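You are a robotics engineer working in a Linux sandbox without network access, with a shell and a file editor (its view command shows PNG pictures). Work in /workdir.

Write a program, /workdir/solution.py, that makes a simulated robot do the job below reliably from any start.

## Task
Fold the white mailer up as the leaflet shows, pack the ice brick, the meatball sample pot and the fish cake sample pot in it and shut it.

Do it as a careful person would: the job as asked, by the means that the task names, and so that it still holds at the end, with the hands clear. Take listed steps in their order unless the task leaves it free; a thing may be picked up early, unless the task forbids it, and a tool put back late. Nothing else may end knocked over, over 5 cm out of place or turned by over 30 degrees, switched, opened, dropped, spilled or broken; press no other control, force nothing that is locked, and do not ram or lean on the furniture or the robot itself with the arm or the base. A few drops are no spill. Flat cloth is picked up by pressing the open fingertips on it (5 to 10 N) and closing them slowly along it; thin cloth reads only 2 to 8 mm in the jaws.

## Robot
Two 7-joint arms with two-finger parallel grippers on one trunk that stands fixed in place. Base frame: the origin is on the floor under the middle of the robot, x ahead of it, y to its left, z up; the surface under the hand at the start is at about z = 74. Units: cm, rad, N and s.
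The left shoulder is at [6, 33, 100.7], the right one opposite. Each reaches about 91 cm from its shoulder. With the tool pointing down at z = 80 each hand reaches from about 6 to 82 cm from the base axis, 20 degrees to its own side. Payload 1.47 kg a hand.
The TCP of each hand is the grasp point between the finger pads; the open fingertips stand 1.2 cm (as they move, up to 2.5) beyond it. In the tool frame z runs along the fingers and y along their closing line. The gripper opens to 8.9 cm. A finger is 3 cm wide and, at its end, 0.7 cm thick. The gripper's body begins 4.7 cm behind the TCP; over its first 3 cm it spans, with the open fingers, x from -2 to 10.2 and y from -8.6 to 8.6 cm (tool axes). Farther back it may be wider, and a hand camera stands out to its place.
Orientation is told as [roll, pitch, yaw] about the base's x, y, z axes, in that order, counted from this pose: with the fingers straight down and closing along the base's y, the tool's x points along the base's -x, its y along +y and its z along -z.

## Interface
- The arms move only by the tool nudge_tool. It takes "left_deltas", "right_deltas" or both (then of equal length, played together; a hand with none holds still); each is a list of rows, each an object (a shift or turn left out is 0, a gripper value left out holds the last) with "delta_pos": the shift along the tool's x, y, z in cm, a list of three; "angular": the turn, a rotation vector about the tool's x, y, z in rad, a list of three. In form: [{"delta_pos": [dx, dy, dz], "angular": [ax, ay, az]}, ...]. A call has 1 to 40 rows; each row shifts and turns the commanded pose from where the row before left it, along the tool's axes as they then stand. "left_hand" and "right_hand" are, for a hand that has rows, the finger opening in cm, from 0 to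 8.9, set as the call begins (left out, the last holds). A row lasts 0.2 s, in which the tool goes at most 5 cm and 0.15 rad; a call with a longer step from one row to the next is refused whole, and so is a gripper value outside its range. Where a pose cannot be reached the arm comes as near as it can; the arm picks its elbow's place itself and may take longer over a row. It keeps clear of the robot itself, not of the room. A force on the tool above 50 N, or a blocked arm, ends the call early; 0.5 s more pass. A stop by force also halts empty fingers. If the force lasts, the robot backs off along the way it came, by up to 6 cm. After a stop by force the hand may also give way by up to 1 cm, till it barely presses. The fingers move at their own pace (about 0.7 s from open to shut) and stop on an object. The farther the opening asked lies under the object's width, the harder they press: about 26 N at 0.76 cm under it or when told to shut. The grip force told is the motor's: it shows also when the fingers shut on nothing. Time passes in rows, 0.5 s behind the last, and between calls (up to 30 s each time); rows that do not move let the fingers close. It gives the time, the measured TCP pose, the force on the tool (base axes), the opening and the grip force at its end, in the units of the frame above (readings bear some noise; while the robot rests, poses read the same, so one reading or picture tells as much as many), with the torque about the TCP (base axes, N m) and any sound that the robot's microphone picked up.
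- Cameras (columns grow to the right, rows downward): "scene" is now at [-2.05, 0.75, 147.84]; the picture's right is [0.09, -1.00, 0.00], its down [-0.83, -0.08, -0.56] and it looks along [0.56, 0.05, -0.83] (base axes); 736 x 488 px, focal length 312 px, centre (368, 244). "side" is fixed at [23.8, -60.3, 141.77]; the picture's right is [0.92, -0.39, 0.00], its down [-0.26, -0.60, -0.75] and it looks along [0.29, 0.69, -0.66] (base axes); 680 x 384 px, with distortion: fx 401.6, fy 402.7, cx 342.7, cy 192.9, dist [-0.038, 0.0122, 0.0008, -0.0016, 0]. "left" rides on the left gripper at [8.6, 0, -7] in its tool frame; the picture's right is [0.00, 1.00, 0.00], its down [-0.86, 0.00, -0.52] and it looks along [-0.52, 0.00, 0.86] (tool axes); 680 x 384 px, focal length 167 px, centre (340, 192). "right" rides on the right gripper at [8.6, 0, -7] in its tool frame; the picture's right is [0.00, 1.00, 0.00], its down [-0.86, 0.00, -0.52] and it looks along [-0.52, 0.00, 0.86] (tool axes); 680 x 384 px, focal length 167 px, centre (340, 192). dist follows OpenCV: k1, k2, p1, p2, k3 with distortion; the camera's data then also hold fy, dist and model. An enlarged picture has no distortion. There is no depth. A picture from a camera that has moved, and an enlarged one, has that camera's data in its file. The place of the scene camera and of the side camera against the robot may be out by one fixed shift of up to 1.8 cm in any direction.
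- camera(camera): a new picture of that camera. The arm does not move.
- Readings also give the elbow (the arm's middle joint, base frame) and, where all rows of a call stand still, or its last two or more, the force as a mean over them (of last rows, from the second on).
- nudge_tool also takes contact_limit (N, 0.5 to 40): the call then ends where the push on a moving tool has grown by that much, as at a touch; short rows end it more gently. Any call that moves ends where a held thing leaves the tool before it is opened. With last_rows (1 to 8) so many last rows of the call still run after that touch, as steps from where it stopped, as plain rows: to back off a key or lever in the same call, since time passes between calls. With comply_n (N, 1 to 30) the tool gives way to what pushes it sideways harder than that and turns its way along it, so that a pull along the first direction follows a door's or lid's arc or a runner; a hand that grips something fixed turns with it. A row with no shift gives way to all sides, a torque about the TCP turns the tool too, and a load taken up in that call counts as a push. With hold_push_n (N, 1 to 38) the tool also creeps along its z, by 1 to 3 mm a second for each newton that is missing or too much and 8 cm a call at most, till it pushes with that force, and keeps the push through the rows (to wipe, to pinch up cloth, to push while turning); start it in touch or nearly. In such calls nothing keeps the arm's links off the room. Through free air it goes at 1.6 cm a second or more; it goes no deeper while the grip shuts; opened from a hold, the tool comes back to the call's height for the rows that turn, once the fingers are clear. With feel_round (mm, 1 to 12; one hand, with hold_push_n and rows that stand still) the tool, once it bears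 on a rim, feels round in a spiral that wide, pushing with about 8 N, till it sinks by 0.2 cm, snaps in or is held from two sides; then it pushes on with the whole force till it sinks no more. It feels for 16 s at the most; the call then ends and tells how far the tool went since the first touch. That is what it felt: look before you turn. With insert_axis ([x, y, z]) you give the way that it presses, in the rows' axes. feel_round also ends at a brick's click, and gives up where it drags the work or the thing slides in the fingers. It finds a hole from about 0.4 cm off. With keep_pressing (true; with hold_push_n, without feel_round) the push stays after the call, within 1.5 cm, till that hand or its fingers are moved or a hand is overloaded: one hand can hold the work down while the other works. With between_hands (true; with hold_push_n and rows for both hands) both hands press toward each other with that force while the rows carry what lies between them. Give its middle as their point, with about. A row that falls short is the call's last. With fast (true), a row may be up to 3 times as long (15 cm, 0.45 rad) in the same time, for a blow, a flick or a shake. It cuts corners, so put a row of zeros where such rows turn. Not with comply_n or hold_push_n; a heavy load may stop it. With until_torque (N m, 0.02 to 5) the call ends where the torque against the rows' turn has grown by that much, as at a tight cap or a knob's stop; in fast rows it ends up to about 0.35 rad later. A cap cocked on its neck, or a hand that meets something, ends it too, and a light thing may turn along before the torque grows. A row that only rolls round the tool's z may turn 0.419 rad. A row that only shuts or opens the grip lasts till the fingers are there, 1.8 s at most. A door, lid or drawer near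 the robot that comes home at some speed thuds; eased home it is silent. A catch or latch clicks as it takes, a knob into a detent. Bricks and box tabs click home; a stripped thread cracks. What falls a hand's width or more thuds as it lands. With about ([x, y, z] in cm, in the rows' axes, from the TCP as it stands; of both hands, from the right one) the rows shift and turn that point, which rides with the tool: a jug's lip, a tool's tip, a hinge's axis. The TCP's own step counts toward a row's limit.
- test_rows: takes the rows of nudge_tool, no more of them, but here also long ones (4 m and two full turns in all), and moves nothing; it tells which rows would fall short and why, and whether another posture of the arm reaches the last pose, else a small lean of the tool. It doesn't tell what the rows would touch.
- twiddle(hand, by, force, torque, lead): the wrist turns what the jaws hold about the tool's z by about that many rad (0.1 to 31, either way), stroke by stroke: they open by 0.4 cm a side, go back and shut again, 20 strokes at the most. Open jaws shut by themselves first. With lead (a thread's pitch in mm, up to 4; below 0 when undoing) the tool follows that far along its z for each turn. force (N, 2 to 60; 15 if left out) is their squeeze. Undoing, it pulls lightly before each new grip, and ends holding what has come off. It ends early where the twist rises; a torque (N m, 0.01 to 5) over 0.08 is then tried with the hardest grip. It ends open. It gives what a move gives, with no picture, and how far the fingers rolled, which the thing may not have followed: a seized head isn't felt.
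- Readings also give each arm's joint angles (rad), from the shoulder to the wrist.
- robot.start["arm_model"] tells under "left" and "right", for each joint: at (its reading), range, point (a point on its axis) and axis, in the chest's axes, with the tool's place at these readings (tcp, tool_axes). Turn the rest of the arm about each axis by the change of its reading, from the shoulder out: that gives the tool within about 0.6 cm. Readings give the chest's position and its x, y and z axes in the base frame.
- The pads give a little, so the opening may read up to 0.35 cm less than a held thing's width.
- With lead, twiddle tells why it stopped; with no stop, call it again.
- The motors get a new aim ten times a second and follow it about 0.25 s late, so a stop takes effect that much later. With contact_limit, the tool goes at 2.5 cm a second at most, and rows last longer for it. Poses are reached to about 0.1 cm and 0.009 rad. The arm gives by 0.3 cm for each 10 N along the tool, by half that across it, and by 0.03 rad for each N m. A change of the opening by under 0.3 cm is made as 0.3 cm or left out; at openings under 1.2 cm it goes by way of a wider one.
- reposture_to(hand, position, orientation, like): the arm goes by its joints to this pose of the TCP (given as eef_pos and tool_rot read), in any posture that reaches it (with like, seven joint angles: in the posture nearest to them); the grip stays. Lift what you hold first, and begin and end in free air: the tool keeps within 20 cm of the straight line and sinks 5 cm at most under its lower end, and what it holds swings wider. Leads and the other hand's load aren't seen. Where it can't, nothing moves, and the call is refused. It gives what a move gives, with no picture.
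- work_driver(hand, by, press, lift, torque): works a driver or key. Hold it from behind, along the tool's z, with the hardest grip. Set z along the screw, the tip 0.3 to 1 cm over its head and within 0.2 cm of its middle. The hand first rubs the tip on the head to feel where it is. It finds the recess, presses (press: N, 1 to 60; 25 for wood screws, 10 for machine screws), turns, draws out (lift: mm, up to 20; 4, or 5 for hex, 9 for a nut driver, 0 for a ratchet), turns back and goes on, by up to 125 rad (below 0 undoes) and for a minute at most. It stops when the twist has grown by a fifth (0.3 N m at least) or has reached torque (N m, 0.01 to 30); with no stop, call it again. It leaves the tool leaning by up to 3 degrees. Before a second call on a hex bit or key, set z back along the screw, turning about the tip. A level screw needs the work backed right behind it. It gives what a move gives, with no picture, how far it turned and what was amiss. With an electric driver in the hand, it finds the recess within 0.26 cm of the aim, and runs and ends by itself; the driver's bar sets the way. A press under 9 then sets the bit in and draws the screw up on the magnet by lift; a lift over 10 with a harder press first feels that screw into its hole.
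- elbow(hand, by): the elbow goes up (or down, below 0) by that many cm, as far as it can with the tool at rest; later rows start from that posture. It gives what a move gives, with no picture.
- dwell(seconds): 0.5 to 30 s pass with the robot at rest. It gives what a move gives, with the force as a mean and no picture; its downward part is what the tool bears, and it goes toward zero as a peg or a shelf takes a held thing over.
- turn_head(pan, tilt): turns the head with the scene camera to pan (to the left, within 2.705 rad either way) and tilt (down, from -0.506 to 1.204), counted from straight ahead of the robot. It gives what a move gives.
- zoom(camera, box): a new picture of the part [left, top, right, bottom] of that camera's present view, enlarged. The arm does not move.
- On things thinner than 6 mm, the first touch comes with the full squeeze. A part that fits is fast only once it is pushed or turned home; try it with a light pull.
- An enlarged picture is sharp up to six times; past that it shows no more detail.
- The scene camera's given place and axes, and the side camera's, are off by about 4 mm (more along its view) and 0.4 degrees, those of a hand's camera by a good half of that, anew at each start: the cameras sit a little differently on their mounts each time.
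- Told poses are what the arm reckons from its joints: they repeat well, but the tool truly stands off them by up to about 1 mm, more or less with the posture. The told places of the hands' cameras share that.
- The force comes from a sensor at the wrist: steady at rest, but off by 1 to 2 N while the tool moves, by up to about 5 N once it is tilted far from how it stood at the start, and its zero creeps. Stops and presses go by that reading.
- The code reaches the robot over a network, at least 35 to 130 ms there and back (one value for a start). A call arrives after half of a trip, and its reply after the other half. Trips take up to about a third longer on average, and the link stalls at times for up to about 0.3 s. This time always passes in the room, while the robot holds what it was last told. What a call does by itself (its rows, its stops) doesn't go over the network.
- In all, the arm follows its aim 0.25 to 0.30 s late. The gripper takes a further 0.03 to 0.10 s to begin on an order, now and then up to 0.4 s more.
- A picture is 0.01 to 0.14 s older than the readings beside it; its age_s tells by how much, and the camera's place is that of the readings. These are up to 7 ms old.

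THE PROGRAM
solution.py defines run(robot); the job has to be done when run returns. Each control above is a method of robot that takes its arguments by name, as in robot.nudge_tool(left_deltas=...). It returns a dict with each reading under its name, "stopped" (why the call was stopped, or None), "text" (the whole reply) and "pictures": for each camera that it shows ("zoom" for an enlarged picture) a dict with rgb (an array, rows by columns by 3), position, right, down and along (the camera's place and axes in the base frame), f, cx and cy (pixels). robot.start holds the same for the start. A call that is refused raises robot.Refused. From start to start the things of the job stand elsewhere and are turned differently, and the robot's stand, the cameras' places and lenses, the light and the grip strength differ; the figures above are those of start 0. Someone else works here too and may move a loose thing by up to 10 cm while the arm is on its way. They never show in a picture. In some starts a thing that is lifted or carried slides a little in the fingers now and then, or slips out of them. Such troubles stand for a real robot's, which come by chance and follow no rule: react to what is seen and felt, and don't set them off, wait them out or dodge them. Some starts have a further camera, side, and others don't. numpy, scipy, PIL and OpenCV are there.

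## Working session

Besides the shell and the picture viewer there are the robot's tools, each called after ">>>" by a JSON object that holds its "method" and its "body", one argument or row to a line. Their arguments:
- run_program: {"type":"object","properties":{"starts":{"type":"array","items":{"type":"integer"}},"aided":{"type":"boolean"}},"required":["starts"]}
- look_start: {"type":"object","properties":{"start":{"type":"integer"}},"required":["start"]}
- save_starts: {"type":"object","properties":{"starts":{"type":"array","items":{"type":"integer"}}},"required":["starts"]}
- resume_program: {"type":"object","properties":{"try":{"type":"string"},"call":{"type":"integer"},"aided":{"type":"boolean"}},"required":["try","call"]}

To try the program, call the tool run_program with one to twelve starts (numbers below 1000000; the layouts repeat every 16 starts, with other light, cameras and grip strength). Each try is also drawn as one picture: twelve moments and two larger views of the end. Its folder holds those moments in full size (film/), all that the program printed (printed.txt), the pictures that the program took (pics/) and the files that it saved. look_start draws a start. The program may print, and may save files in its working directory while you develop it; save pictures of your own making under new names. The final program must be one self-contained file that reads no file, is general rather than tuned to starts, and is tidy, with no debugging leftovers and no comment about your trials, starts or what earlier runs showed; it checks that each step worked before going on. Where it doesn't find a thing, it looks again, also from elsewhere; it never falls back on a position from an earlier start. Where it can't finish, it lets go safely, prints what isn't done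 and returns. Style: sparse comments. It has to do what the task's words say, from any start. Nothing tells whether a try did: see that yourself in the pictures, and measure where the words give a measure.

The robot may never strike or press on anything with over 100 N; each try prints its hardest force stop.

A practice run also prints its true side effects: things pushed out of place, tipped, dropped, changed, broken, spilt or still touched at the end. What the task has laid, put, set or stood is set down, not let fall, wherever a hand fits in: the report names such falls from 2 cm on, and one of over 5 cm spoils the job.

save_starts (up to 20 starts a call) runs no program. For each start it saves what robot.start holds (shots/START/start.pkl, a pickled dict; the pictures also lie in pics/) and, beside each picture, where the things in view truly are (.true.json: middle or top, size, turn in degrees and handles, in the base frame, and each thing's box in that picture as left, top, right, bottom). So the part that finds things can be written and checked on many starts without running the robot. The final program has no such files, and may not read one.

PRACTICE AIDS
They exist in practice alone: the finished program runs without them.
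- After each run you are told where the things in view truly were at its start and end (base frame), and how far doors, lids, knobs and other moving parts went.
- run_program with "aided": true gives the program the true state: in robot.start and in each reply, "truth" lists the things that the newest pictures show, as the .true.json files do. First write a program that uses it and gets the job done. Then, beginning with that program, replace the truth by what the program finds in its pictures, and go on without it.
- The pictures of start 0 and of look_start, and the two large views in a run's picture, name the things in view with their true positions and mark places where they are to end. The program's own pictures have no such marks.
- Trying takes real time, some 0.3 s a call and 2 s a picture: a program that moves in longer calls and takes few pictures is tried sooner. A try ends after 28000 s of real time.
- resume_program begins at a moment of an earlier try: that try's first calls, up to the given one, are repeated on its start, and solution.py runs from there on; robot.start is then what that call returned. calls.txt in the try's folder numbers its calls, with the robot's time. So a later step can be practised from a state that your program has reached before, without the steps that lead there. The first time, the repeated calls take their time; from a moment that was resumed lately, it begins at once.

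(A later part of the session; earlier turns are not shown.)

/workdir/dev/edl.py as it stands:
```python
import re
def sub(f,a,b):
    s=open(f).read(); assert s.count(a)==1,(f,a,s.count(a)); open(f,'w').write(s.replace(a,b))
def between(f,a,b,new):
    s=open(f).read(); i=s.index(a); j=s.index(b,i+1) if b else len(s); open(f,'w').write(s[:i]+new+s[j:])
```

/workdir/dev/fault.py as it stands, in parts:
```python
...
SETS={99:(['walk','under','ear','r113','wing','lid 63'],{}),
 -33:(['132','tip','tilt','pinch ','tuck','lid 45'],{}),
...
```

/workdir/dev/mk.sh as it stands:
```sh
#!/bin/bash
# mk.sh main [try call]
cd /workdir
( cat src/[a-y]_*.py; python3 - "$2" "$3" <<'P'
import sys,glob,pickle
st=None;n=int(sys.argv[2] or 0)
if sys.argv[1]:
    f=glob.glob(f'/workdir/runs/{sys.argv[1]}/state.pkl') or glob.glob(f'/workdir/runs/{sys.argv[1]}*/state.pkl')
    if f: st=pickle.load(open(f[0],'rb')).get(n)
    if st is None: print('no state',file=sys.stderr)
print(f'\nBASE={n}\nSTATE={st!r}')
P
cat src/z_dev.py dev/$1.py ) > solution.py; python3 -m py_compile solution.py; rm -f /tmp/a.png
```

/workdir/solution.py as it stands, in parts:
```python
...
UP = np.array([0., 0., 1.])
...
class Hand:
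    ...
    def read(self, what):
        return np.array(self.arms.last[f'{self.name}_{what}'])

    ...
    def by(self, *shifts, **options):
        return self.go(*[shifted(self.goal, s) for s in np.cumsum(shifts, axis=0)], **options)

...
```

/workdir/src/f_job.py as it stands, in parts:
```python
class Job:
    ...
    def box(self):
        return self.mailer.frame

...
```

```bash
cd /workdir && cat src/c_fold.py
```

```text
def bear_down(hand, newtons):
    """Presses straight down from the hand's pose of first touch."""
    # The arm gives outward under load, so the push is aimed toward the shoulder.
    way = -UP - 0.47 * unit((hand.rest[:3] - hand.shoulder) * [1, 1, 0])
    hand.go(hand.rest, shifted(hand.rest, way * newtons / STIFFNESS), step=0.6, settle=2)
    for _ in range(5):
        load = hand.load
        if abs(load[2] - newtons) < 3 and np.hypot(*load[:2]) < 2.5:
            return
        hand.by(way * np.clip((newtons - load[2]) / 17, -0.8, 0.8) + load * [1, 1, 0] / STIFFNESS, step=0.6, settle=2)
    if load[2] < newtons / 2:
        raise Trouble('the mailer was not felt under the fingers')


def hold_down(hand, point, camera, lean=(0, 0, 0), newtons=28):
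    """Presses the shut fingertips on the card at `point`."""
    hand.rest = hand.pose(point + UP * (0.1 + 0.5 * sin(np.linalg.norm(lean))), camera, lean)
    hand.go(shifted(hand.rest, UP), step=2, settle=2)
    hand.tare()
    bear_down(hand, newtons)


def let_go(hand):
    hand.go(hand.rest, shifted(hand.rest, UP * 1.5), step=0.7)


def beside(hand, box):
    """Beside the mailer, with the hand camera on it."""
    return hand.pose(box(hand.side * 21, -4, 18), -box.v)


def stand_by(hand, box):
    hand.go(beside(hand, box), settle=1)


def pinch_front(hand, box):
    """Takes the front wall between the fingers, which stands it upright, and bears down on it."""
    s = hand.side
    hand.rest = hand.pose(box(s * 5.5, -5.15, 1.2), box.u * s)
    hand.go(hand.pose(box(s * 14, -8, 16), box.u * s), shifted(hand.rest, UP * 8 - box.v), width=5)
    hand.go(shifted(hand.rest, -box.v * 0.6), step=2.5)
    hand.go(hand.rest, width=2.5, step=0.3)
    hand.grip(0)
    hand.tare()
    bear_down(hand, 15)


def release_front(hand, box):
    hand.go(hand.rest, step=0.5)
    hand.grip(4.5)
    hand.by(-box.v * 0.5, UP * 8)
    stand_by(hand, box)


def tilted(pose, pivot, vector):
    rot = turn(vector)
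    return as_pose(pivot + rot @ (pose[:3] - pivot), rot @ axes(pose), (0, 0, TIP), pose[3])


def sweep(pose, start, end):
    return [pose(a) for a in np.linspace(start, end, int(abs(end - start) / 10) + 2)]


def between(a, b, part):
    return Frame(*(a.origin + (b.origin - a.origin) * part), a.yaw + wrap(b.yaw - a.yaw) * part)


def slide_path(box, goal):
    """The blank is first slid to its place and then turned there."""
    def frame(middle, yaw):
        return Frame(*(middle - turn([0, 0, yaw]) @ [0, 3, 0]), yaw)

    return [frame(middle, box.yaw) for middle in np.linspace(box(0, 3), goal(0, 3), 8)] \
        + [frame(goal(0, 3), box.yaw + angle) for angle in np.linspace(0, wrap(goal.yaw - box.yaw), 12)]


def drag_blank(arms, box, goal):
    """Slides the flat blank under a fingertip of each hand. Leaning fingers slide without chatter."""
    # The blank lags behind the fingers, so they turn farther than it has to.
    swing = np.clip(1.25 * wrap(goal.yaw - box.yaw), -100, 100)
    path = slide_path(box, Frame(*goal.origin[:2], box.origin[2], box.yaw + swing))

    def pose(hand, frame, height=0.):
        out = np.array([0, hand.side, 0])
        return hand.pose(frame(0, 3, CARD + 0.3 + height) + turn([0, 0, frame.yaw - box.yaw - swing / 2]) @ out * 10, AHEAD, out * 47)

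    arms.move({hand: [pose(hand, box, 12), pose(hand, box, 1.2)] for hand in arms.hands}, width=0, settle=2)
    sunk = {}
    for hand in arms.hands:
        hand.tare()
        hand.by(-UP, step=0.4)
        if hand.press(-UP, 7, 2):
            sunk[hand] = hand.goal - pose(hand, box)
    if len(sunk) == 2:
        arms.move({hand: [pose(hand, frame) + sunk[hand] for frame in path] for hand in arms.hands}, step=1.2, contact_limit=25)
    sh(arms, 'dragged')
    arms.move({hand: [shifted(hand.goal, UP * 12)] for hand in arms.hands})
    return between(box, goal, 0.85)


def feel_level(arms, box):
    """The height of the blank's upper face, as both hands feel it."""
    spots = {hand: hand.pose(box(0, 3, 1.5) + [0, 11 * hand.side, 0], AHEAD) for hand in arms.hands}
    arms.move({hand: [shifted(spot, UP * 10), spot] for hand, spot in spots.items()}, width=0, settle=2)
    levels = []
    for hand in arms.hands:
        hand.tare()
        hand.by(UP * -4, step=0.2, contact_limit=3)
        if not hand.press(-UP, 4, 1.5):
            raise Trouble('the table was not felt')
        levels.append(hand.measured()[2])
        hand.by(UP * 3)
    print('levels', levels)
    for hand in arms.hands:
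        hand.home()
    return np.mean(levels)


SPREAD = 5.0


def get_under(hand, hinge, out, length, top, side):
    """Gets a fingertip under a flat flap whose free edge lies `length` from `hinge` along `out`.
    One finger lifts the edge by friction, then the other slides in below it."""
    lifter = (-1.5, side * (SPREAD / 2 + 0.4), reach(SPREAD))
    roll = -side * 20

    def pose(radius, height, skew, lean, roll):
        face = turn([0, 0, side * skew]) @ out
        point = hinge + out * np.sqrt(radius ** 2 - height ** 2) + UP * height + np.cross(out, UP) * lifter[1]
        return hand.pose(point, face, face * lean, lifter, roll)

    hand.go(pose(length + 1.5, 4, -4, 0, 0), width=SPREAD)
    hand.go(pose(length + 0.8, 0.6, -4, 0, 0), step=2, settle=2)
    hand.tare()
    hand.by(UP * -0.6, step=0.3)
    if not hand.press(-UP, 4, 1):
        raise Trouble('the table was not felt')
    hand.by(UP * (hand.measured()[2] + 0.07 - hand.goal[2]), -out * 0.5, step=0.3, settle=2)
    hand.press(-out, 4.5, 1.5)
    offset = hand.goal - pose(length, 0, -4, 0, 0)
    sh(hand.arms, 'edge %s %s' % (offset[:3], hand.measured()[:3] - hand.goal[:3]))
    steps = [(0, 0.1, -5, 0, 0), (0.02, 0.25, -6, 0, roll / 4), (0.05, 0.5, -8, 0, roll / 2), (0.08, 0.75, -10, 0, roll * 0.75),
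             (0.1, 1, -10, 0, roll), (0.05, 1, 6, 0, roll), (0.05, 1, 6, 30, roll)]
    hand.go(*[pose(length - less, part * top, *rest) + offset for less, part, *rest in steps], step=0.7)
    sh(hand.arms, 'walk')


def pusher(hand, hinge, out, width, side):
    """Poses that put the corner of one fingertip on the outside of a flap standing at an angle."""
    face = turn([0, 0, side * 6]) @ out
    finger = -side * (width / 2 + 0.4)

    def pose(angle, radius=4.6):
        point = hinge + UP * CARD / 2 + (out * cos(angle) + UP * sin(angle)) * radius \
            + (out * sin(angle) - UP * cos(angle)) * CARD / 2 + np.cross(out, UP) * finger
        lean = min(35, 170 - angle, 20 * point[2] - 20 * hinge[2] - 10)
        return hand.pose(point, face, face * lean, (-1.5, finger, reach(width)))
    return pose


def raise_back_wall(arms, box):
    """Lifts the lid by its far edge, which folds the back wall up."""
    m = np.sign(box.v[1])
    hand, holder = arms.on(m), arms.on(-m)
    v, away = box.v, box.u * m
    arms.move({hand: [hand.pose(box(0, 27, 12), v)], holder: [holder.pose(box(0, -6, 12), away, -v * 50)]}, width=0)
    hold_down(holder, box(0, -3, CARD), away, -v * 50)
    get_under(hand, box(0, 5.15), v, 19.85, 4, -m)
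    arc = pusher(hand, box(0, 5.15), v, SPREAD, -m)
    hand.go(arc(11, 18.3), arc(30, 18.3), arc(45, 18.1), arc(60, 17.5), arc(75, 12), arc(82, 7), *sweep(arc, 88, 132), step=0.9)
    sh(arms, '132')
    hand.go(*sweep(arc, 132, 50), step=1.5)
    let_go(holder)


def overfold_back_wall(arms, box, overfold):
    """Card springs back by two fifths, so the wall is folded far past upright and held there."""
    m = np.sign(box.v[1])
    hand, holder = arms.on(m), arms.on(-m)
    arc = pusher(hand, box(0, 5.15), box.v, SPREAD, -m)
    if hand.goal[2] > arms.table + 15:
        arms.move({hand: [shifted(arc(55), box.v * 17 + UP * 21), shifted(arc(55), box.v * 17)],
                   holder: [holder.pose(box(0, -9, 12), box.u * m, -box.v * 50)]}, width=0)
    hold_down(holder, box(0, -8, CARD), box.u * m, -box.v * 50)
    hand.go(shifted(arc(55), box.v * 5), shifted(arc(55), box.v * 2), width=SPREAD)
    hand.go(*sweep(arc, 55, overfold), step=0.9)
    arms.dwell(10)
    sh(arms, 'dwelt')
    hand.go(*sweep(arc, overfold, 60), step=1.2)
    let_go(holder)
    hand.go(shifted(hand.goal, box.v * 7 + UP * 7), hand.pose(box(0, 16, 22), box.v))
    sh(arms, 'free')


def fold_front_wall(arms, box, back, overfold):
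    """Tips the mailer back by its lid to get a finger under the front wall, and overfolds that."""
    m = np.sign(box.v[1])
    hand, holder = arms.on(-m), arms.on(m)
    v, away = box.v, box.u * m

    def top(angle, radius=17.3):
        return holder.pose(box(0, 5.15 + radius * cos(angle), radius * sin(angle)), away, v * (90 - angle))

    def arc(angle):
        radius = np.interp(angle, (22, 60, 120), (3.4, 3.9, 4.3))
        point = box(-3.5 * m, -5.15 - radius * cos(angle) - sin(angle) * CARD / 2, radius * sin(angle) + (1 - cos(angle)) * CARD / 2)
        return hand.pose(point, away, -v * np.interp(angle, (60, 120), (47, 42)), (0, -m * 0.4, TIP))

    arms.move({holder: [holder.pose(box(0, 16, 27), away)],
               hand: [hand.pose(box(0, -16, 7), away, -v * 50), shifted(arc(22), -v * 6 + UP * 3)]}, width=0)
    holder.go(top(back, 25), top(back), width=7, step=2.5)
    holder.grip(0)
    holder.go(*[top(a) for a in np.linspace(back, 59, 5)], step=1.2)
    sh(arms, 'tip')
    hand.go(shifted(arc(22), -v * 4), arc(22), step=2)
    sh(arms, 'under')
    holder.grip(6)
    holder.go(top(65, 23), holder.pose(box(5.5 * m, -1, 24), away), step=3)
    holder.go(holder.pose(box(5.5 * m, -0.3, 8), away), width=0)
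    holder.go(holder.pose(box(5.5 * m, 0.6, 2), away), step=2)
    hold_down(holder, box(5.5 * m, 0.8, CARD), away)
    sh(arms, 'hold')
    hand.go(*sweep(arc, 22, overfold), step=0.9)
    sh(arms, 'over')
    arms.dwell(8)
    sh(arms, 'dwelt')
    hand.go(*sweep(arc, overfold, 60), step=1.2)
    let_go(holder)
    arms.move({holder: [holder.pose(box(5.5 * m, -1, 10), away), holder.pose(box(5.5 * m, -1, 26), away)],
               hand: [shifted(hand.goal, -v * 8 + UP * 6)]})
    sh(arms, 'free')
    holder.home()


def carry_by_front(hand, box, goal):
    """Slides the mailer to `goal` by its front wall."""
    def grasp(frame, lift=0):
        return hand.pose(frame(0, -5.65, 2 + lift), -frame.u * hand.side, -frame.v * 14)

    hand.go(grasp(box, 8), width=5)
    hand.go(grasp(box), step=2)
    hand.grip(0)
    hand.go(*[grasp(between(box, goal, k)) for k in np.linspace(0, 1, 10)], step=1.5)
    hand.grip(4)
    hand.by(UP * 8)
    hand.home()


def fold_ear(hand, box, t, wall, overfold):
    """Pushes an ear round its upright crease, low down, with the wrist out to the side."""
    out, back = box.u * hand.side, box.v * t
    root = box(hand.side * 9, t * (5.15 + 1.1 * cos(wall)), 1.2)

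    def pose(angle, off=0.):
        along = out * cos(angle) - back * sin(angle)
        normal = out * sin(angle) + back * cos(angle)
        corner = np.interp(angle, (85, 95), (-1.5, 1.5))
        point = root + along * np.interp(angle, (85, 95, 110, 130), (3.7, 2.3, 2.4, 2.9)) + normal * (CARD / 2 + off) - back * corner
        return hand.pose(point + out * 0.26 - UP * 0.3, -box.v, out * 50)

    hand.go(shifted(pose(0, 2.2), out * 7 + UP * 8), width=0)
    hand.go(shifted(pose(0, 2.2), out * 4 + UP * 2), pose(0, 2.2), step=3)
    hand.go(*sweep(pose, 0, 85), *sweep(pose, 95, overfold), step=0.9)
    sh(hand.arms, 'ear')
    hand.arms.dwell(8)
    hand.go(*sweep(pose, overfold, 95), shifted(pose(95), out * 3), shifted(pose(95), out * 8 + UP * 2), step=1.2)
    sh(hand.arms, 'rel')


def erect_back(hand, box):
    """Pushes the top of the lid forward, which stands the back wall up."""
    s = hand.side

    def pose(angle, radius=18.):
        return hand.pose(box(s * 5, 5.75 + radius * cos(angle), radius * sin(angle)), box.u * s, box.u * s * 30)

    hand.go(hand.pose(box(s * 20, 6, 25), box.u * s, box.u * s * 30), pose(64, 25), width=0)
    hand.go(*sweep(pose, 64, 93), pose(84), pose(84, 24), step=2)
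    hand.go(hand.pose(box(s * 22, 0, 24), -box.v))
    stand_by(hand, box)
    sh(hand.arms, 'erect')


def raiser(hand, box):
    """Poses of the hand whose inner finger lifts a side flap from below."""
    s = hand.side

    def pose(angle, width=0):
        point = box(s * (9.33 + 9.5 * cos(angle) + sin(angle) * CARD / 2), ROLL_AT, 9.5 * sin(angle))
        lean = np.interp(angle, (45, 90), (50, 0))
        return hand.pose(point, -box.v, box.u * s * lean, (0, s * (width / 2 + 0.4), reach(width)))
    return pose


ROLL_AT = -0.8


def raise_side(hand, holder, box, far):
    """The holder tilts the mailer about its other side, so that a finger gets under this side's flap."""
    s = hand.side
    out, raising = box.u * s, raiser(hand, box)
    hand.go(shifted(raising(7), out * 5 + UP * 6), width=0)
    holder.go(holder.rest, tilted(holder.rest, box(-s * far, 0), -box.v * s * np.degrees(3 / (20.4 + far))), step=0.7)
    sh(hand.arms, 'tilt')
    hand.go(shifted(raising(7), out * 3), raising(7), step=1.5)
    holder.go(holder.rest, step=0.5, settle=2)
    bear_down(holder, 15)
    sh(hand.arms, 'down')
    hand.go(*sweep(raising, 7, 90), *sweep(raising, 90, 35), step=1.3)
    hand.by(out * 4, out * 2 + UP * 12)
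    stand_by(hand, box)
    sh(hand.arms, 'raised')


def straddling(hand, box, u, w, width):
    """The upright hand with its inner fingertip at (u, w) and its outer one beyond the side wall."""
    return hand.pose(box(hand.side * (u + width / 2), ROLL_AT, w), -box.v, at=(0, 0, reach(width)))


def rolling(hand, box, angle, width):
    """The inner finger bends the side flap over the ears. Toward the end it rises, so that the tab slides over the floor."""
    pivot, radius = (9.33, 4.2) if angle <= 90 else (8.65, np.interp(angle, (90, 110, 140, 155, 180), (3.5, 3.5, 4.2, 4.5, 3.8)))
    u = pivot - radius * sin(angle) + cos(angle) * CARD / 2 + np.interp(angle, (70, 110), (0.4, 0))
    return straddling(hand, box, u, 5.45 + radius * cos(angle) + sin(angle) * CARD / 2, width)


def roll_side(hand, box):
    """Stands a raised side flap up and bends it inward."""
    out, raising = box.u * hand.side, raiser(hand, box)
    hand.go(shifted(raising(28), out * 5 + UP * 8), shifted(raising(28), out * 4), width=0)
    hand.go(*sweep(raising, 28, 55), step=1.3)
    hand.grip(5)
    hand.go(*[raising(a, 5) for a in (70, 80, 88)], step=0.8, settle=1)
    hand.go(*[rolling(hand, box, a, 5) for a in (0, *range(15, 126, 14))], step=0.8)
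    sh(hand.arms, 'r113')


def gather_side(hand, box):
    """Stands a side wall that has sprung open up with the outer finger, and brings the inner one down on its flap."""
    s = hand.side

    def pose(angle, lean=50, width=7.):
        point = box(s * (9.5 + 3.8 * cos(angle)), ROLL_AT, 3.8 * sin(angle))
        return hand.pose(point, -box.v, box.u * s * lean, (0, -s * width / 2, reach(width)))

    hand.go(shifted(pose(35), box.u * s * 3 + UP * 9), shifted(pose(35), box.u * s * 3), width=7)
    hand.go(*sweep(pose, 35, 88), step=0.8)
    sh(hand.arms, 'gather')
    hand.go(pose(88, 30, 5), width=5, step=0.5)
    hand.go(pose(88, 15, 5), rolling(hand, box, 120, 5), step=0.6)
    sh(hand.arms, 'gathered')


def lock_side(hand, box):
    """Pinches the side wall double and pushes its tab into the slot. Tells whether it clicked."""
    clicks = hand.arms.clicks
    for angle, width in ((128, 4.8), (140, 4.2), (152, 3.4), (164, 2.5), (174, 1.7)):
        hand.go(rolling(hand, box, angle, width + 0.5), step=0.7)
        hand.go(rolling(hand, box, angle, width), width=width, step=0.7, settle=1)
    for height in (1.8, 2.2, 2.6):
        hand.go(straddling(hand, box, 8.92, height - 0.4, 0), straddling(hand, box, 8.92, height, 0), width=0, step=0.12, settle=2)
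        sh(hand.arms, f'pinch {hand.width}')
        if hand.width < 1.2:
            hand.by(UP * -1.3, step=0.15, settle=2)
            break
        hand.grip(2.2)
    hand.grip(3)
    hand.go(straddling(hand, box, 8.9, 7.5, 0))
    hand.go(straddling(hand, box, 8.9, 6.6, 0), width=0, step=0.3, settle=2)
    hand.tare()
    hand.by(UP * -0.8, step=0.4)
    hand.press(-UP, 12, 1)
    sh(hand.arms, 'press')
    hand.by(UP * 3)
    return hand.arms.clicks > clicks
```

```bash
cd /workdir && cat src/d_pack.py src/e_shut.py; cat dev/full.py dev/fault.py dev/r.sh
```

```text
# Where each thing is lowered and where it is then slid to (u, v), the hand's lean, and its grip ahead of the middle.
BERTHS = {BRICK: ((-3.2, 0.4), (-4.1, 0.4), 0, 1.5),
          MEATBALL: ((2.6, 1.5), (1.9, 2.4), 22, 0),
          FISH_CAKE: ((4.1, -2.1), (4.2, -1.5), 0, 0)}


def grasp_pose(hand, thing, centre, camera, lean):
    """The pose that holds `thing` by its sides when it stands at `centre`."""
    point = centre + unit(camera) * BERTHS[thing][3] + UP * (0.7 + 1.3 * sin(lean))
    return hand.pose(point, camera, unit(camera) * lean, (0, 0, reach(thing.width)))


def gripper_points(pose, width):
    span = 5.1 + 0.4 * width
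    fingers = [(x, s * (width / 2 + 0.7), z) for x in (-1.5, 0, 1.5) for s in (1, -1) for z in np.arange(reach(width), -2, -0.7)]
    body = [(x, y, z) for x in (-2, 0, 2) for y in np.linspace(-span, span, 13) for z in (-4.7, -7.7)]
    behind = [(x, y, z) for x, z in ((-5.8, -8.2), (-5.8, -11.8), (6, -4.7), (10.2, -4.7)) for y in (-3, 0, 3)]
    return tcp(pose) + np.array(fingers + body + behind) @ axes(pose).T


def set_down(hand, thing, pose):
    """Lowers the held thing till it stands, and only then opens the fingers."""
    if hand.go(shifted(pose, UP * 0.4), step=0.6, settle=2, carrying=True, contact_limit=5):
        hand.tare()
        hand.by(UP * -0.3, step=0.3, carrying=True)
        hand.press(-UP, 2.5, 1)
    hand.grip(thing.width + 0.7)
    hand.by(UP * 3, step=1.5)


def slide_thing(hand, box, start, end):
    """Slides a thing under the shut fingertips, which keep off the mailer's walls and lid. Places are (u, v)."""
    inside = abs(end[0]) < 9
    offset = np.clip(start, (-5.5, -1.4), (5.5, 2)) - start if inside else 0
    lean = -box.v * 22 + box.u * hand.side * (0 if inside else 35)

    def pose(height):
        return hand.pose(box(*(start + offset), height), -box.v, lean)

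    hand.go(shifted(pose(22), lean / 10), pose(6.5), width=0, settle=2)
    hand.tare()
    hand.go(pose(1.7), step=0.4, contact_limit=3)
    if hand.press(-UP, 3, 0.8):
        hand.by(box.axes[:, :2] @ (end - start), step=0.4, contact_limit=8)
    hand.by(UP * 6)


LID_HINGE = (5.15, 5.44)
LID = 9.96


def level_pose(hand, box, point, roll=0):
    """The hand lies level and points in from its own side, the camera up or rolled toward the front."""
    out = box.u * hand.side
    return hand.pose(point, -out * cos(roll) - box.v * sin(roll), out * 90)


def pinch_level(hand, box, point, roll):
    out = box.u * hand.side
    hand.rest = level_pose(hand, box, point, roll)
    hand.go(shifted(hand.rest, out * 14 + UP * 6), shifted(hand.rest, out * 9), width=5)
    hand.go(hand.rest, step=2)
    hand.grip(0)
    hand.go(shifted(hand.rest, UP * -0.4), step=0.4)
    sh(hand.arms, f'pinched {hand.width}')


def release_level(hand, box):
    hand.go(hand.rest, step=0.4)
    hand.grip(2.5)
    hand.by(box.u * hand.side * 10, step=2.5)


def fold_tuck(hand, box, overfold):
    out = box.u * hand.side

    def pose(angle, off=0.):
        along = UP * cos(angle) - box.v * sin(angle)
        normal = box.v * cos(angle) + UP * sin(angle)
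        corner = np.interp(angle, (85, 95), (1.5, -1.5))
        point = box(hand.side * 2, 5.15, 5.44 + LID) + along * np.interp(angle, (85, 95), (3.9, 3.1)) + normal * (CARD / 2 + off)
        return hand.pose(point, -box.v, out * 15, (corner, 0, TIP))

    hand.go(shifted(pose(0, 2), out * 14 + UP * 5), shifted(pose(0, 2), UP * 4), width=0)
    hand.go(pose(0, 2), step=2)
    hand.go(*sweep(pose, 0, 85), *sweep(pose, 95, overfold), step=0.9)
    sh(hand.arms, 'tuck')
    hand.arms.dwell(8)
    hand.go(*sweep(pose, overfold, 95), shifted(pose(95), UP * 5), step=1.2)
    hand.by(out * 18)
    sh(hand.arms, 'rel')


def fold_wing(hand, box, overfold):
    out = box.u * hand.side

    def pose(angle, off=0.):
        along = out * cos(angle) - box.v * sin(angle)
        normal = out * sin(angle) + box.v * cos(angle)
        corner = np.interp(angle, (85, 95), (0.4, -0.4))
        point = box(hand.side * 8.17, 5.15, 11.3) + along * 3.4 + normal * (CARD / 2 + off) + box.v * corner
        return level_pose(hand, box, point)

    hand.go(shifted(pose(0, 2), out * 12 + UP * 6), shifted(pose(0, 2), out * 5), width=0)
    hand.go(pose(0, 2), step=2)
    hand.go(*sweep(pose, 0, overfold), step=0.9)
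    sh(hand.arms, 'wing')
    hand.arms.dwell(8)
    sh(hand.arms, 'dwelt')
    hand.go(*sweep(pose, overfold, 90), shifted(pose(90), out * 9), step=1.2)
    sh(hand.arms, 'rel')


def pinch_tuck(hand, box):
    pinch_level(hand, box, box(hand.side * 5.2, 5.15 - 2.7 * sin(80), 5.44 + LID + 2.7 * cos(80)), 80)


def release_tuck(hand, box):
    hand.go(hand.rest, step=0.4)
    hand.grip(1.4)
    hand.by((UP * cos(80) - box.v * sin(80)) * 5.5, box.u * hand.side * 10, step=1.5)
    sh(hand.arms, 'flaps')


def hold_side(hand, box):
    out = box.u * hand.side
    hand.go(hand.pose(box(hand.side * 17, -3.3, 11), -box.v, out * 55), width=0)
    hold_down(hand, box(hand.side * 8.62, -3.3, 5.4), -box.v, out * 55, 15)
    sh(hand.arms, 'hold')


def shut_lid(hand, box, start):
    """One finger brings the lid down while the other tips the tuck flap in behind the front wall."""
    def on_lid(lid, radius, off=CARD / 2):
        return box(0, *LID_HINGE) + (UP * cos(lid) - box.v * sin(lid)) * radius + (box.v * cos(lid) + UP * sin(lid)) * off

    def on_tuck(lid, tuck):
        a = lid + tuck
        return on_lid(lid, LID, 0) + (UP * cos(a) - box.v * sin(a)) * 2.2 + (box.v * cos(a) + UP * sin(a)) * CARD / 2

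    def pose(lid, width, lean=0., off=CARD / 2):
        rear = width / 2 + np.interp(lid - lean, (85, 95), (0, 0.4))
        return hand.pose(on_lid(lid, 6, off), box.u * hand.side, -box.v * lean, (0, -hand.side * rear, reach(width)))

    def straddle(lid, tuck):
        line = on_tuck(lid, tuck) - on_lid(lid, 6)
        return np.linalg.norm(line), -np.degrees(np.arcsin(unit(line)[2]))

    def lowering(lid, off=CARD / 2):
        return pose(lid, 8.9, -10 * lid / 45, off)

    hand.go(shifted(lowering(start, 1.5), box.u * hand.side * 12 + UP * 9), shifted(lowering(start, 1.5), UP * 7), width=8.9)
    hand.go(lowering(start, 1.5), step=2)
    hand.go(*sweep(lowering, start, 45), step=0.8)
    sh(hand.arms, 'lid 45')
    for tuck in (60, 80, 95, 107):
        width, lean = straddle(45, tuck)
        hand.go(pose(45, width, lean), width=width, step=0.5, settle=2)
        sh(hand.arms, f'tuck {tuck} {width:.1f} {lean:.0f}')
    for lid in (54, 63, 70, 77):
        hand.go(pose(lid, *straddle(lid, 107)), step=0.6, settle=1)
        sh(hand.arms, f'lid {lid}')
    for width in (5.5, 7):
        hand.go(pose(77, width, 10), width=width, step=0.6)
    sh(hand.arms, 'opened')
    for lid in (82, 87, 90, 93, 95):
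        hand.go(pose(lid, 7, 0), step=0.5, settle=1)
        sh(hand.arms, f'lid {lid}')
    hand.by(UP * 8)
    sh(hand.arms, 'released')
VERBOSE=False;CHEAT=False;STOP=None
VERBOSE=False;CHEAT=False;STOP=None
SETS={99:(['walk','under','ear','r113','wing','lid 63'],{}),
 -33:(['132','tip','tilt','pinch ','tuck','lid 45'],{}),
 31:([],{BRICK:(-5,-1.2,6.3),MEATBALL:(5,-1.2,6.3),FISH_CAKE:(4.5,-1.7,5)}),
 57:(['pinched'],{BRICK:(-10.5,-1.3,6.3),MEATBALL:(12,-1.3,6.3),FISH_CAKE:(8.2,-1.3,6.3)})}
FS=[]
def faults():
    if not FS: FS.extend(SETS[int(round(T['white mailer']['yaw']))])
    return FS
_sv=Job.survey
def _s2(self):
    _sv(self);faults()
Job.survey=_s2
def sh(A,tag='',only=None):
    for f in faults()[0]:
        if tag==f or f in('pinch ','pinched') and tag.startswith(f):
            FS[0].remove(f);raise Trouble('injected '+f)
_stow=Job.stow
def _st(self,hand,thing,lean):
    d=faults()[1].pop(thing,None)
    if not d: return _stow(self,hand,thing,lean)
    box=self.box;s=hand.side
    over=lambda p,h:grasp_pose(hand,thing,box(*p,CARD+h),-box.v,lean)
    if self.is_packed(thing): return _stow(self,hand,thing,lean)
    hand.go(shifted(hand.goal,UP*6.6),over((s*18,-2),6.6),over(d[:2],6.3),over(d[:2],d[2]),step=3)
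    hand.grip(thing.width+.6);print('dropped',thing.name);raise Slipped('injected')
Job.stow=_st
#!/bin/bash
# r.sh run_glob [from-pattern] [n]   (A=zzz shows all looks)
for d in /workdir/runs/$1; do echo "#### $(basename $d)"
grep -v -E "^touch|^resumed|^calib|^levels|NOTE.*click|^${A:-\.\.}" $d/log.txt | sed -e 's/array//g' -e 's/np.float64//g' -e 's/, 74\.[12]\]/]/' -e "s/  */ /g" -e "s/\[ /[/g" -e "s/ \]/]/g" | cut -c1-${W:-220} | sed -n "/${2:-.}/,\$p" | head -${3:-200} | awk '/^==/{printf "%s%s:%s ", (p?"":"== "), $2, $(NF-1); p=1; next} {if(p)print ""; p=0; print} END{if(p)print ""}'
done
```

```bash
cd /workdir && cat src/f_job.py
```

```text
class Job:
    def __init__(self, robot):
        self.arms = Arms(robot)
        self.eyes = Eyes(self.arms)
        self.mailer = Mailer(Frame(52, 0, self.arms.table, 0))
        self.places = {}
        self.locked = 0
        self.tipped = set()

    @property
    def box(self):
        return self.mailer.frame

    @property
    def angles(self):
        return self.mailer.angles

    def look(self, creases=None, *hands):
        self.eyes.track(self.mailer, creases or {}, ['scene'] + [hand.name for hand in hands])

    def all_views(self):
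        return [self.eyes.whole(camera) for camera in ('scene', 'left', 'right')]

    def go_home(self):
        for hand in self.arms.hands:
            hand.home()

    def survey(self):
        self.go_home()
        views = self.all_views()
        seek(self.mailer, views[:1], 28, np.arange(0, 360, 5))
        fit(self.mailer, views[:1], cameras=['scene'], reaches=(1, 0.6, 0.4))
        near = [self.eyes.round(self.mailer, view.camera, 4) for view in views]
        if fit(self.mailer, near, cameras=self.eyes.errors, reaches=(2.5, 2.5, 1.5, 1, 0.5, 0.3)) < 0.4:
            raise Trouble('the blank is not to be seen')
        self.top, self.edge = table_top(self.mailer, views[0])
        self.flat_goal = Frame(np.clip(44, self.edge + 10, self.edge + 18), 0, self.arms.table, 0 if cos(self.box.yaw) > 0 else 180)
        self.work_goal = Frame(np.clip(46, self.edge + 10, self.edge + 22), 0, self.arms.table, 90)
        for thing in THINGS:
            self.find(thing, views)
        print('edge', self.edge)

    def find(self, thing, views):
        """Looks for a thing on the table: in these views, then with the hands at other places."""
        middle = np.array([self.edge + 24, 0, self.arms.table])
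        for x, y in ((-20, 20), (-5, 25), (-12, 45), (None, None)):
            seen = self.eyes.spot(thing, views, middle, (25, 55))
            if seen:
                self.places[thing] = seen
                return
            if x is None:
                raise Trouble(f'the {thing.name} is not to be seen')
            self.arms.move({hand: [hand.pose(middle + [x, y * hand.side, 28], AHEAD)] for hand in self.arms.hands}, settle=2)
            views = self.all_views()

    def is_clear(self, points, room):
        """Whether a thing may wait at these points: out of the way of the blank and the hands, and in reach."""
        clear = np.linalg.norm(np.abs(points[:, :2]) - self.arms.left.shoulder[:2], axis=1) < 60
        for goal in (self.flat_goal, self.work_goal):
            clear &= (np.abs(points[:, 0] - goal.origin[0]) > 10 + room) | (np.abs(points[:, 1]) > 36 + room)
        for frame in slide_path(self.box, self.flat_goal):
            for *_, outline in PANELS.values():
                clear &= ~within(outline, frame.local(points)[:, :2], room)
        return clear

    def free_spot(self, thing):
        centre = self.places[thing][0]
        spots = self.top[self.is_clear(self.top, 7) & (self.top[:, 1] * centre[1] > 0)]
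        crowd = np.array([len(near) for near in spatial.cKDTree(self.top).query_ball_point(spots, 5)])
        cost = np.linalg.norm(spots - centre, axis=1) + 5 * (crowd.max() - crowd)
        for other, (place, _) in self.places.items():
            cost += 500 * (np.linalg.norm(spots - place, axis=1) < 11) * (other is not thing)
        return np.r_[spots[cost.argmin(), :2], self.arms.table]

    def best_grasp(self, hand, thing, wanted_lean):
        """The facing, lean and opening that keep the gripper farthest from the mailer and the other things."""
        centre, axis = self.places[thing]
        obstacles = np.vstack([self.mailer.surface()] + [solid(other) @ turn([0, 0, heading(way)]).T + place
                                                         for other, (place, way) in self.places.items() if other is not thing])
        obstacles = spatial.cKDTree(obstacles[obstacles[:, 2] > self.arms.table + 0.6])
        ways = (axis, -axis) if thing is BRICK else [turn([0, 0, angle]) @ AHEAD for angle in range(-135, 136, 15)]

        def merit(grasp):
            way, lean, width = grasp
            pose = grasp_pose(hand, thing, centre, way, lean)
            room = obstacles.query(np.vstack([gripper_points(shifted(pose, UP * up), width) for up in (0, 3, 6)]))[0].min()
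            strain = max(hand.stretch(shifted(pose, UP * 9)) - 61, 0)
            return min(room, 0.9) + min(room, 3) / 5 + 0.1 * way[0] + 0.2 * width + 0.3 * (lean == wanted_lean) - strain / 3

        return max(((way, lean, thing.width + gap) for way in ways for lean in (0, 22) for gap in (1.3, 2.6)), key=merit)

    def pick_up(self, thing, wanted_lean):
        """Takes a thing where it is seen from close by. Returns the hand and its lean."""
        for _ in range(6):
            if self.walled and np.all(np.abs(self.in_box(thing)) < (17.5, 9)):
                self.draw_clear(thing)
            centre = self.places[thing][0]
            hand = self.arms.on(centre[1])
            camera, lean, width = self.best_grasp(hand, thing, wanted_lean)
            above = shifted(grasp_pose(hand, thing, centre, camera, lean), UP * 9)
            hand.go(above, width=width, settle=2)
            seen = self.eyes.spot(thing, [self.eyes.whole(hand.name)], np.r_[centre[:2], self.arms.table], 15)
            if seen:
                self.places[thing] = seen
            if seen and np.linalg.norm(seen[0] - centre) < 1.5:
                grasp = grasp_pose(hand, thing, seen[0], seen[1] * np.sign(seen[1] @ camera) if thing is BRICK else camera, lean)
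                hand.go(shifted(grasp, UP * 5), step=2.5)
                if hand.go(grasp, step=0.5, contact_limit=6):
                    hand.grip(thing.width - 0.8, 5)
                    if abs(hand.width - thing.width) < 0.5:
                        return hand, lean
                    hand.grip(width)
                hand.go(above)
            elif not seen:
                hand.go(shifted(above, UP * 15))
                self.find(thing, self.all_views())
        raise Trouble(f'the {thing.name} could not be taken')

    def draw_clear(self, thing):
        """Slides a thing away that lies too near the mailer for the gripper."""
        u, v = self.in_box(thing)
        if self.is_packed(thing):
            self.inspect(self.arms.on(u))
            raise Trouble(f'the {thing.name} has fallen into the mailer')
        end = np.array([20 * np.sign(u), min(v, -2)])
        slide_thing(self.arms.on(u), self.box, np.array([u, v]), end)
        self.places[thing] = self.box(*end), self.places[thing][1]

    def clearing(self, *points):
        """The height at which a thing is carried between these points: low, but over what stands there."""
        line = np.linspace(*points, 30)[:, :2]
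        standing = np.vstack([self.mailer.surface()] + [place + UP * 2.2 for place, _ in self.places.values()])
        near = spatial.cKDTree(line).query(standing[:, :2])[0] < 7
        return min(standing[near, 2].max(initial=0) - self.arms.table + 1, 6.6)

    def carry(self, thing, lean, deliver):
        """Takes a thing and has it delivered; if it slips out on the way, finds it and takes it again."""
        for _ in range(6):
            hand, held_at = self.take_again(thing) if self.is_packed(thing) else self.pick_up(thing, lean or 0)
            try:
                if lean in (None, held_at):
                    return deliver(hand, thing, held_at)
                self.park(hand, thing, held_at)
            except Slipped:
                self.places[thing] = np.r_[hand.goal[:2], self.arms.table], self.places[thing][1]
                hand.by(UP * 8)
                if self.walled and np.all(np.abs(self.in_box(thing)) < (19, 12)):
                    self.inspect(hand)
                if thing in self.tipped:
                    return
            except Trouble:
                if hand.read('grasp_force') > 5 and abs(hand.width - thing.width) < 0.5:
                    self.park(hand, thing, held_at)
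                raise
        raise Trouble(f'the {thing.name} keeps slipping')

    def park(self, hand, thing, lean):
        spot = self.free_spot(thing)
        print('park', thing.name, spot)
        pose, height = grasp_pose(hand, thing, spot, AHEAD, lean), self.clearing(hand.goal[:3], spot)
        hand.go(shifted(hand.goal, UP * height), shifted(pose, UP * height), shifted(pose, UP * 1.5), step=3, carrying=True)
        set_down(hand, thing, pose)
        self.places[thing] = spot, AHEAD
        hand.by(UP * 7)

    def make_room(self):
        for thing in THINGS:
            if not self.is_clear(self.places[thing][0][None], 5)[0]:
                self.carry(thing, None, self.park)
        self.go_home()

    def stands_at(self, goal, distance, angle):
        return np.linalg.norm(self.box.origin - goal.origin) < distance and abs(wrap(self.box.yaw - goal.yaw)) < angle

    def place_blank(self):
        level = None
        for _ in range(9):
            self.look()
            if not self.stands_at(self.flat_goal, 3 if level else 2, 8 if level else 6):
                self.mailer.frame, level = drag_blank(self.arms, self.box, self.flat_goal), None
                self.go_home()
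            elif level:
                self.arms.table = self.box.origin[2] = level - CARD
                return self.eyes.calibrate(self.mailer)
            else:
                level = feel_level(self.arms, self.box)
        raise Trouble('the blank could not be slid into place')

    def look_from_behind(self):
        hand = self.arms.on(self.box.v[1])
        hand.go(hand.pose(self.box(0, 11, 25), self.box.v), settle=2)
        self.look({'back': (0, 105), 'lid': (0, 0), 'tuck': (0, 0)}, hand)

    def stand_back_wall(self):
        overfold = 157
        self.look({'back': (0, 105)})
        for _ in range(5):
            if self.angles['back'] < 40:
                raise_back_wall(self.arms, self.box)
                self.look({'back': (0, 105), 'lid': (0, 0), 'tuck': (0, 0)})
                continue
            overfold_back_wall(self.arms, self.box, overfold)
            self.look_from_behind()
            if self.angles['back'] > 83:
                return
            overfold += 3
        if self.angles['back'] < 75:
            raise Trouble('the back wall does not stand')

    def stand_front_wall(self):
        overfold = 136
        for _ in range(4):
            self.look({'front': (0, 100)})
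            if self.angles['front'] > 62:
                return
            overfold += 5 * (self.angles['front'] > 30)
            self.look_from_behind()
            fold_front_wall(self.arms, self.box, self.angles['back'], overfold)
            self.go_home()
        raise Trouble('the front wall does not stand')

    def turn_to_work(self):
        for _ in range(4):
            self.look({'back': (60, 105), 'front': (50, 100)})
            if self.stands_at(self.work_goal, 3, 8):
                return
            carry_by_front(self.arms.on(-self.box.v[1]), self.box, self.work_goal)
            self.mailer.frame = Frame(*self.work_goal.origin[:2], self.arms.table, self.work_goal.yaw)
        raise Trouble('the mailer could not be turned')

    def review(self, creases=None):
        """Looks at the mailer with both hands standing by."""
        self.arms.move({hand: [beside(hand, self.box)] for hand in self.arms.hands}, settle=1)
        walls = {} if self.walled else {'back': (60, 105), 'front': (50, 100)}
        self.look({**walls, **(creases or {})}, *self.arms.hands)

    def hold_front(self, holder, hand):
        pinch_front(holder, self.box)
        self.angles['front'] = 90
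        self.look({'back': (60, 105)}, hand)

    def overfold(self, creases, fold, aim, wanted, hand):
        """Folds each crease to `aim`, and farther as long as it springs back to less than `wanted`."""
        aims = {crease: aim for crease in creases if self.angles[crease] < wanted}
        for _ in range(3):
            if not aims:
                return
            for crease, angle in aims.items():
                fold(crease, angle)
                self.angles[crease] = wanted + 4
            stand_by(hand, self.box)
            self.look(dict.fromkeys(creases, (-15, 110)), hand)
            aims = {crease: min(angle + np.clip(wanted + 4 - self.angles[crease], 0, 8) * 1.6, aim + 14)
                    for crease, angle in aims.items() if self.angles[crease] < wanted}
        if any(self.angles[crease] < wanted - 10 for crease in aims):
            raise Trouble('a flap does not stay folded')

    def fold_ears(self, hand, holder):
        def fold(crease, angle):
            wall = crease[0].split()[0]
            fold_ear(hand, self.box, 1 if wall == 'back' else -1, self.angles[wall], angle)

        ears = [('back ear', hand.side), ('front ear', hand.side)]
        self.review(dict.fromkeys(ears, (-15, 110)))
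        self.hold_front(holder, hand)
        self.overfold(ears, fold, 156, 85, hand)
        release_front(holder, self.box)

    def roll_and_lock(self, hand):
        s = hand.side
        if self.angles['outer', s] < 25:
            raise_side(hand, self.arms.on(-s), self.box, 9.47 if self.locked else 20.4)
            self.look({('outer', s): (0, 70), 'back': (60, 105)}, hand)
            if self.angles['outer', s] < 25:
                return
        if not self.locked:
            erect_back(hand, self.box)
            self.look({'back': (60, 105)}, hand)
        for _ in range(3):
            (roll_side if self.angles['inner', s] + self.angles['top', s] < 50 else gather_side)(hand, self.box)
            clicked = lock_side(hand, self.box)
            self.angles.update(dict.fromkeys([('outer', s), ('top', s), ('inner', s)], 90 if clicked else 55))
            if clicked:
                break
        stand_by(hand, self.box)

    def fold_side(self, hand, holder):
        """A side wall springs back unless its tab is in the slot."""
        s = hand.side
        for _ in range(5):
            self.review({('outer', s): (0, 90), ('inner', s): (0, 100)})
            if self.angles['outer', s] > 80:
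                self.angles.update(dict.fromkeys(['front', *[(name, s) for name in ('outer', 'top', 'inner', 'back ear', 'front ear')]], 90))
                self.locked += 1
                return
            self.hold_front(holder, hand)
            self.roll_and_lock(hand)
            release_front(holder, self.box)
        raise Trouble('the side wall does not lock')

    @property
    def walled(self):
        return self.locked == 2

    def in_box(self, thing):
        return self.box.local(self.places[thing][0])[:2]

    def is_packed(self, thing):
        return self.walled and np.all(np.abs(self.in_box(thing)) < (8, 4.5))

    def inspect(self, hand):
        """Looks into the mailer from above and notes what lies in it."""
        box = self.box
        before, above = (hand.pose(box(hand.side * 3, v, 23), -box.v) for v in (-3, 4))
        hand.go(before, above, settle=2)
        self.look({}, hand)
        box = self.box
        view = self.eyes.close(hand.name, box.origin + grid(7, 10, 1))
        self.tipped = set()
        for thing in THINGS:
            seen = self.eyes.spot(thing, [view], box(0, 0, CARD), (5, 8.5))
            patch = None if seen else patch_in(box, thing, view)
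            if patch is not None:
                self.tipped.add(thing)
                self.places[thing] = patch, AHEAD
            elif seen:
                self.places[thing] = seen
            elif self.is_packed(thing) or np.all(np.abs(self.in_box(thing)) < (17.5, 9)):
                self.places[thing] = box(hand.side * 19, -2), AHEAD
        hand.go(before)

    def arrange(self, thing, place, tolerance):
        """Slides a thing in the mailer till it is seen at `place`."""
        for _ in range(4):
            if not self.is_packed(thing) or thing in self.tipped or np.abs(self.in_box(thing) - place).max() < tolerance:
                return
            hand = self.arms.on(place[0])
            self.make_way(hand)
            slide_thing(hand, self.box, self.in_box(thing), place)
            self.inspect(hand)

    def make_way(self, hand):
        stand_by(self.arms.on(-hand.side), self.box)

    def take_again(self, thing):
        """Takes a thing that has fallen into the mailer, to set it down properly."""
        lowered, _, lean, _ = BERTHS[thing]
        self.arrange(thing, np.array(lowered), 0.7)
        hand = self.arms.on(lowered[0])
        self.make_way(hand)
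        grasp = grasp_pose(hand, thing, self.places[thing][0], -self.box.v, lean)
        hand.go(shifted(grasp, UP * 18 - self.box.v * 2), shifted(grasp, UP * 7 - self.box.v), shifted(grasp, UP * 3), width=thing.width + 1)
        hand.go(grasp, step=0.5, contact_limit=6)
        hand.grip(thing.width - 0.8, 5)
        if abs(hand.width - thing.width) > 0.5:
            hand.grip(thing.width + 0.7)
            raise Trouble(f'the {thing.name} could not be taken')
        return hand, lean

    def stow(self, hand, thing, lean):
        box, (lowered, final) = self.box, BERTHS[thing][:2]

        def over(place, height):
            return grasp_pose(hand, thing, box(*place, CARD + height), -box.v, lean)

        if self.is_packed(thing):
            hand.by(UP * 1.8, step=1, settle=2, carrying=True)
        else:
            s, height = hand.side, self.clearing(self.places[thing][0], box(hand.side * 18, -2))
            v = min(lowered[1] + 0.4, -0.7)
            hand.go(shifted(hand.goal, UP * height), over((s * 18, -2), height), over((s * 14.5, -1.5), 6.3), over((s * 5, v), 6.3),
                    over((s * 4, v), 3.5), over(lowered, 2.5), step=3.3, carrying=True)
        hand.go(over(lowered, 0.6), step=1.5, carrying=True)
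        set_down(hand, thing, over(final, 0))
        self.places[thing] = box(*final), AHEAD
        hand.go(over((final[0], -1.5), 9))
        self.inspect(hand)

    def pack(self, thing):
        for _ in range(3):
            self.review()
            if thing not in self.tipped:
                self.carry(thing, BERTHS[thing][2], self.stow)
            self.arrange(thing, np.array(BERTHS[thing][1]), 0.7)
            print('packed', self.in_box(thing))
            if self.is_packed(thing):
                return
        raise Trouble(f'the {thing.name} is not in the mailer')

    def fold_lid_flaps(self):
        left, right = self.arms.hands
        self.review({'lid': (-9, 30), 'tuck': (0, 100), ('wing', 1): (0, 110), ('wing', -1): (0, 110)})
        begun = self.angles['wing', -1] > 20
        if not begun:
            pinch_level(right, self.box, self.box(-6.2, 5.15, 11.5), 0)
            self.look({'lid': (0, 0)}, left)
            self.overfold(['tuck'], lambda _, angle: fold_tuck(left, self.box, angle), 130, 70, left)
            self.overfold([('wing', 1)], lambda _, angle: fold_wing(left, self.box, angle), 152, 85, left)
        pinch_tuck(left, self.box)
        if not begun:
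            release_level(right, self.box)
        self.overfold([('wing', -1)], lambda _, angle: fold_wing(right, self.box, angle), 152, 85, right)
        release_tuck(left, self.box)

    def shut(self):
        left, right = self.arms.hands
        for _ in range(3):
            self.review({'lid': (-9, 66), 'tuck': (45, 100)})
            if self.angles['lid'] > 85:
                return self.go_home()
            hold_side(right, self.box)
            self.look({'lid': (-9, 66)}, left)
            shut_lid(left, self.box, self.angles['lid'])
            let_go(right)
            right.by(-self.box.u * 5 + UP * 5)
            self.angles.update(lid=91, tuck=88)
        raise Trouble('the lid does not stay shut')

    def withdraw(self):
        for action in (Hand.back_off, Hand.home):
            for hand in self.arms.hands:
                with contextlib.suppress(Trouble):
                    action(hand)

    def steps(self):
        left, right = self.arms.hands
        return [('find the things', self.survey),
                ('make room', self.make_room),
                ('lay the blank out', self.place_blank),
                ('fold the back wall', self.stand_back_wall),
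                ('fold the front wall', self.stand_front_wall),
                ('turn the mailer', self.turn_to_work),
                ('fold the left ears', partial(self.fold_ears, left, right)),
                ('fold the right ears', partial(self.fold_ears, right, left)),
                ('lock the right wall', partial(self.fold_side, right, left)),
                ('lock the left wall', partial(self.fold_side, left, right)),
                *[(f'pack the {thing.name}', partial(self.pack, thing)) for thing in THINGS],
                ("fold the lid's flaps", self.fold_lid_flaps),
                ('shut the lid', self.shut)]

    def attempt(self, name, step):
        """Each step begins with a look at how things stand, so it can be taken up again after a trouble."""
        for _ in range(4):
            try:
                step()
                return True
            except Trouble as trouble:
                print(f'Trying to {name}: {trouble}.')
                self.withdraw()
        return False
```

```bash
cd /workdir && ls start0/pics pics | head -40; ls runs | tail -20; ls runs/078_start22 | head; cat runs/078_start22/log.txt | grep -E "^==|dropped|Trying|packed" | head -40
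```

```text
pics:

start0/pics:
000_left.json
000_left.png
000_right.json
000_right.png
000_scene.json
000_scene.png
000_side.json
000_side.png
075_start10
075_start13
075_start3
075_start4
075_start9
076_start16
076_start18
076_start21
076_start22
076_start24
076_start27
076_start28
076_start31
077_start16
077_start18
077_start22
077_start24
078_start18
078_start22
078_start24
calls.txt
film
film.png
log.txt
looks.pkl
pics
printed.txt
solution.py
state.pkl
== things 0 0.0
== make_room 8 6.0
== blank_out 46 72.6
== back_wall 110 181.1
== front_wall 139 249.7
== mailer 164 302.1
== left_ears 173 317.8
== right_ears 203 387.6
== right_wall 232 454.1
== left_wall 294 553.8
== ice_brick 350 640.8
dropped ice brick
packed [-3.87  0.44]
== sample_pot 397 699.6
dropped meatball sample pot
packed [1.9  2.37]
== sample_pot 443 757.1
dropped fish cake sample pot
Trying to pack the fish cake sample pot: the fish cake sample pot could not be taken.
packed [ 3.94 -1.28]
== lid_flaps 492 820.9
== lid 537 933.3
```

View /workdir/start0/pics/000_scene.png

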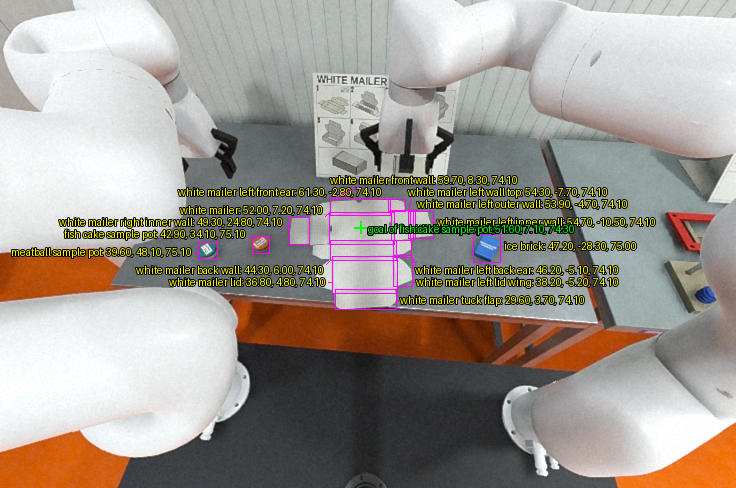

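```bash
cd /workdir && cat > /tmp/e1.py <<'E'
exec(open('/workdir/dev/edl.py').read())
sub('src/f_job.py',"            hand.by(UP * 1.8, step=1, settle=2, carrying=True)\n","            hand.by(UP * 3.5 - box.v * 0.5, step=1, settle=4, carrying=True)\n")
E
python3 /tmp/e1.py; sed -e 's/STOP=None/STOP="pack the meatball sample pot"/' dev/fault.py > dev/fault2.py; python3 - <<'E'
s=open('/workdir/dev/fault2.py').read()
s=s.replace("FS=[]","FS=list(SETS[31])")
open('/workdir/dev/fault2.py','w').write(s)
E
dev/mk.sh fault2 078_start22 350; grep -n "FS=" solution.py
```

```text
1781:FS=list(SETS[31])
```

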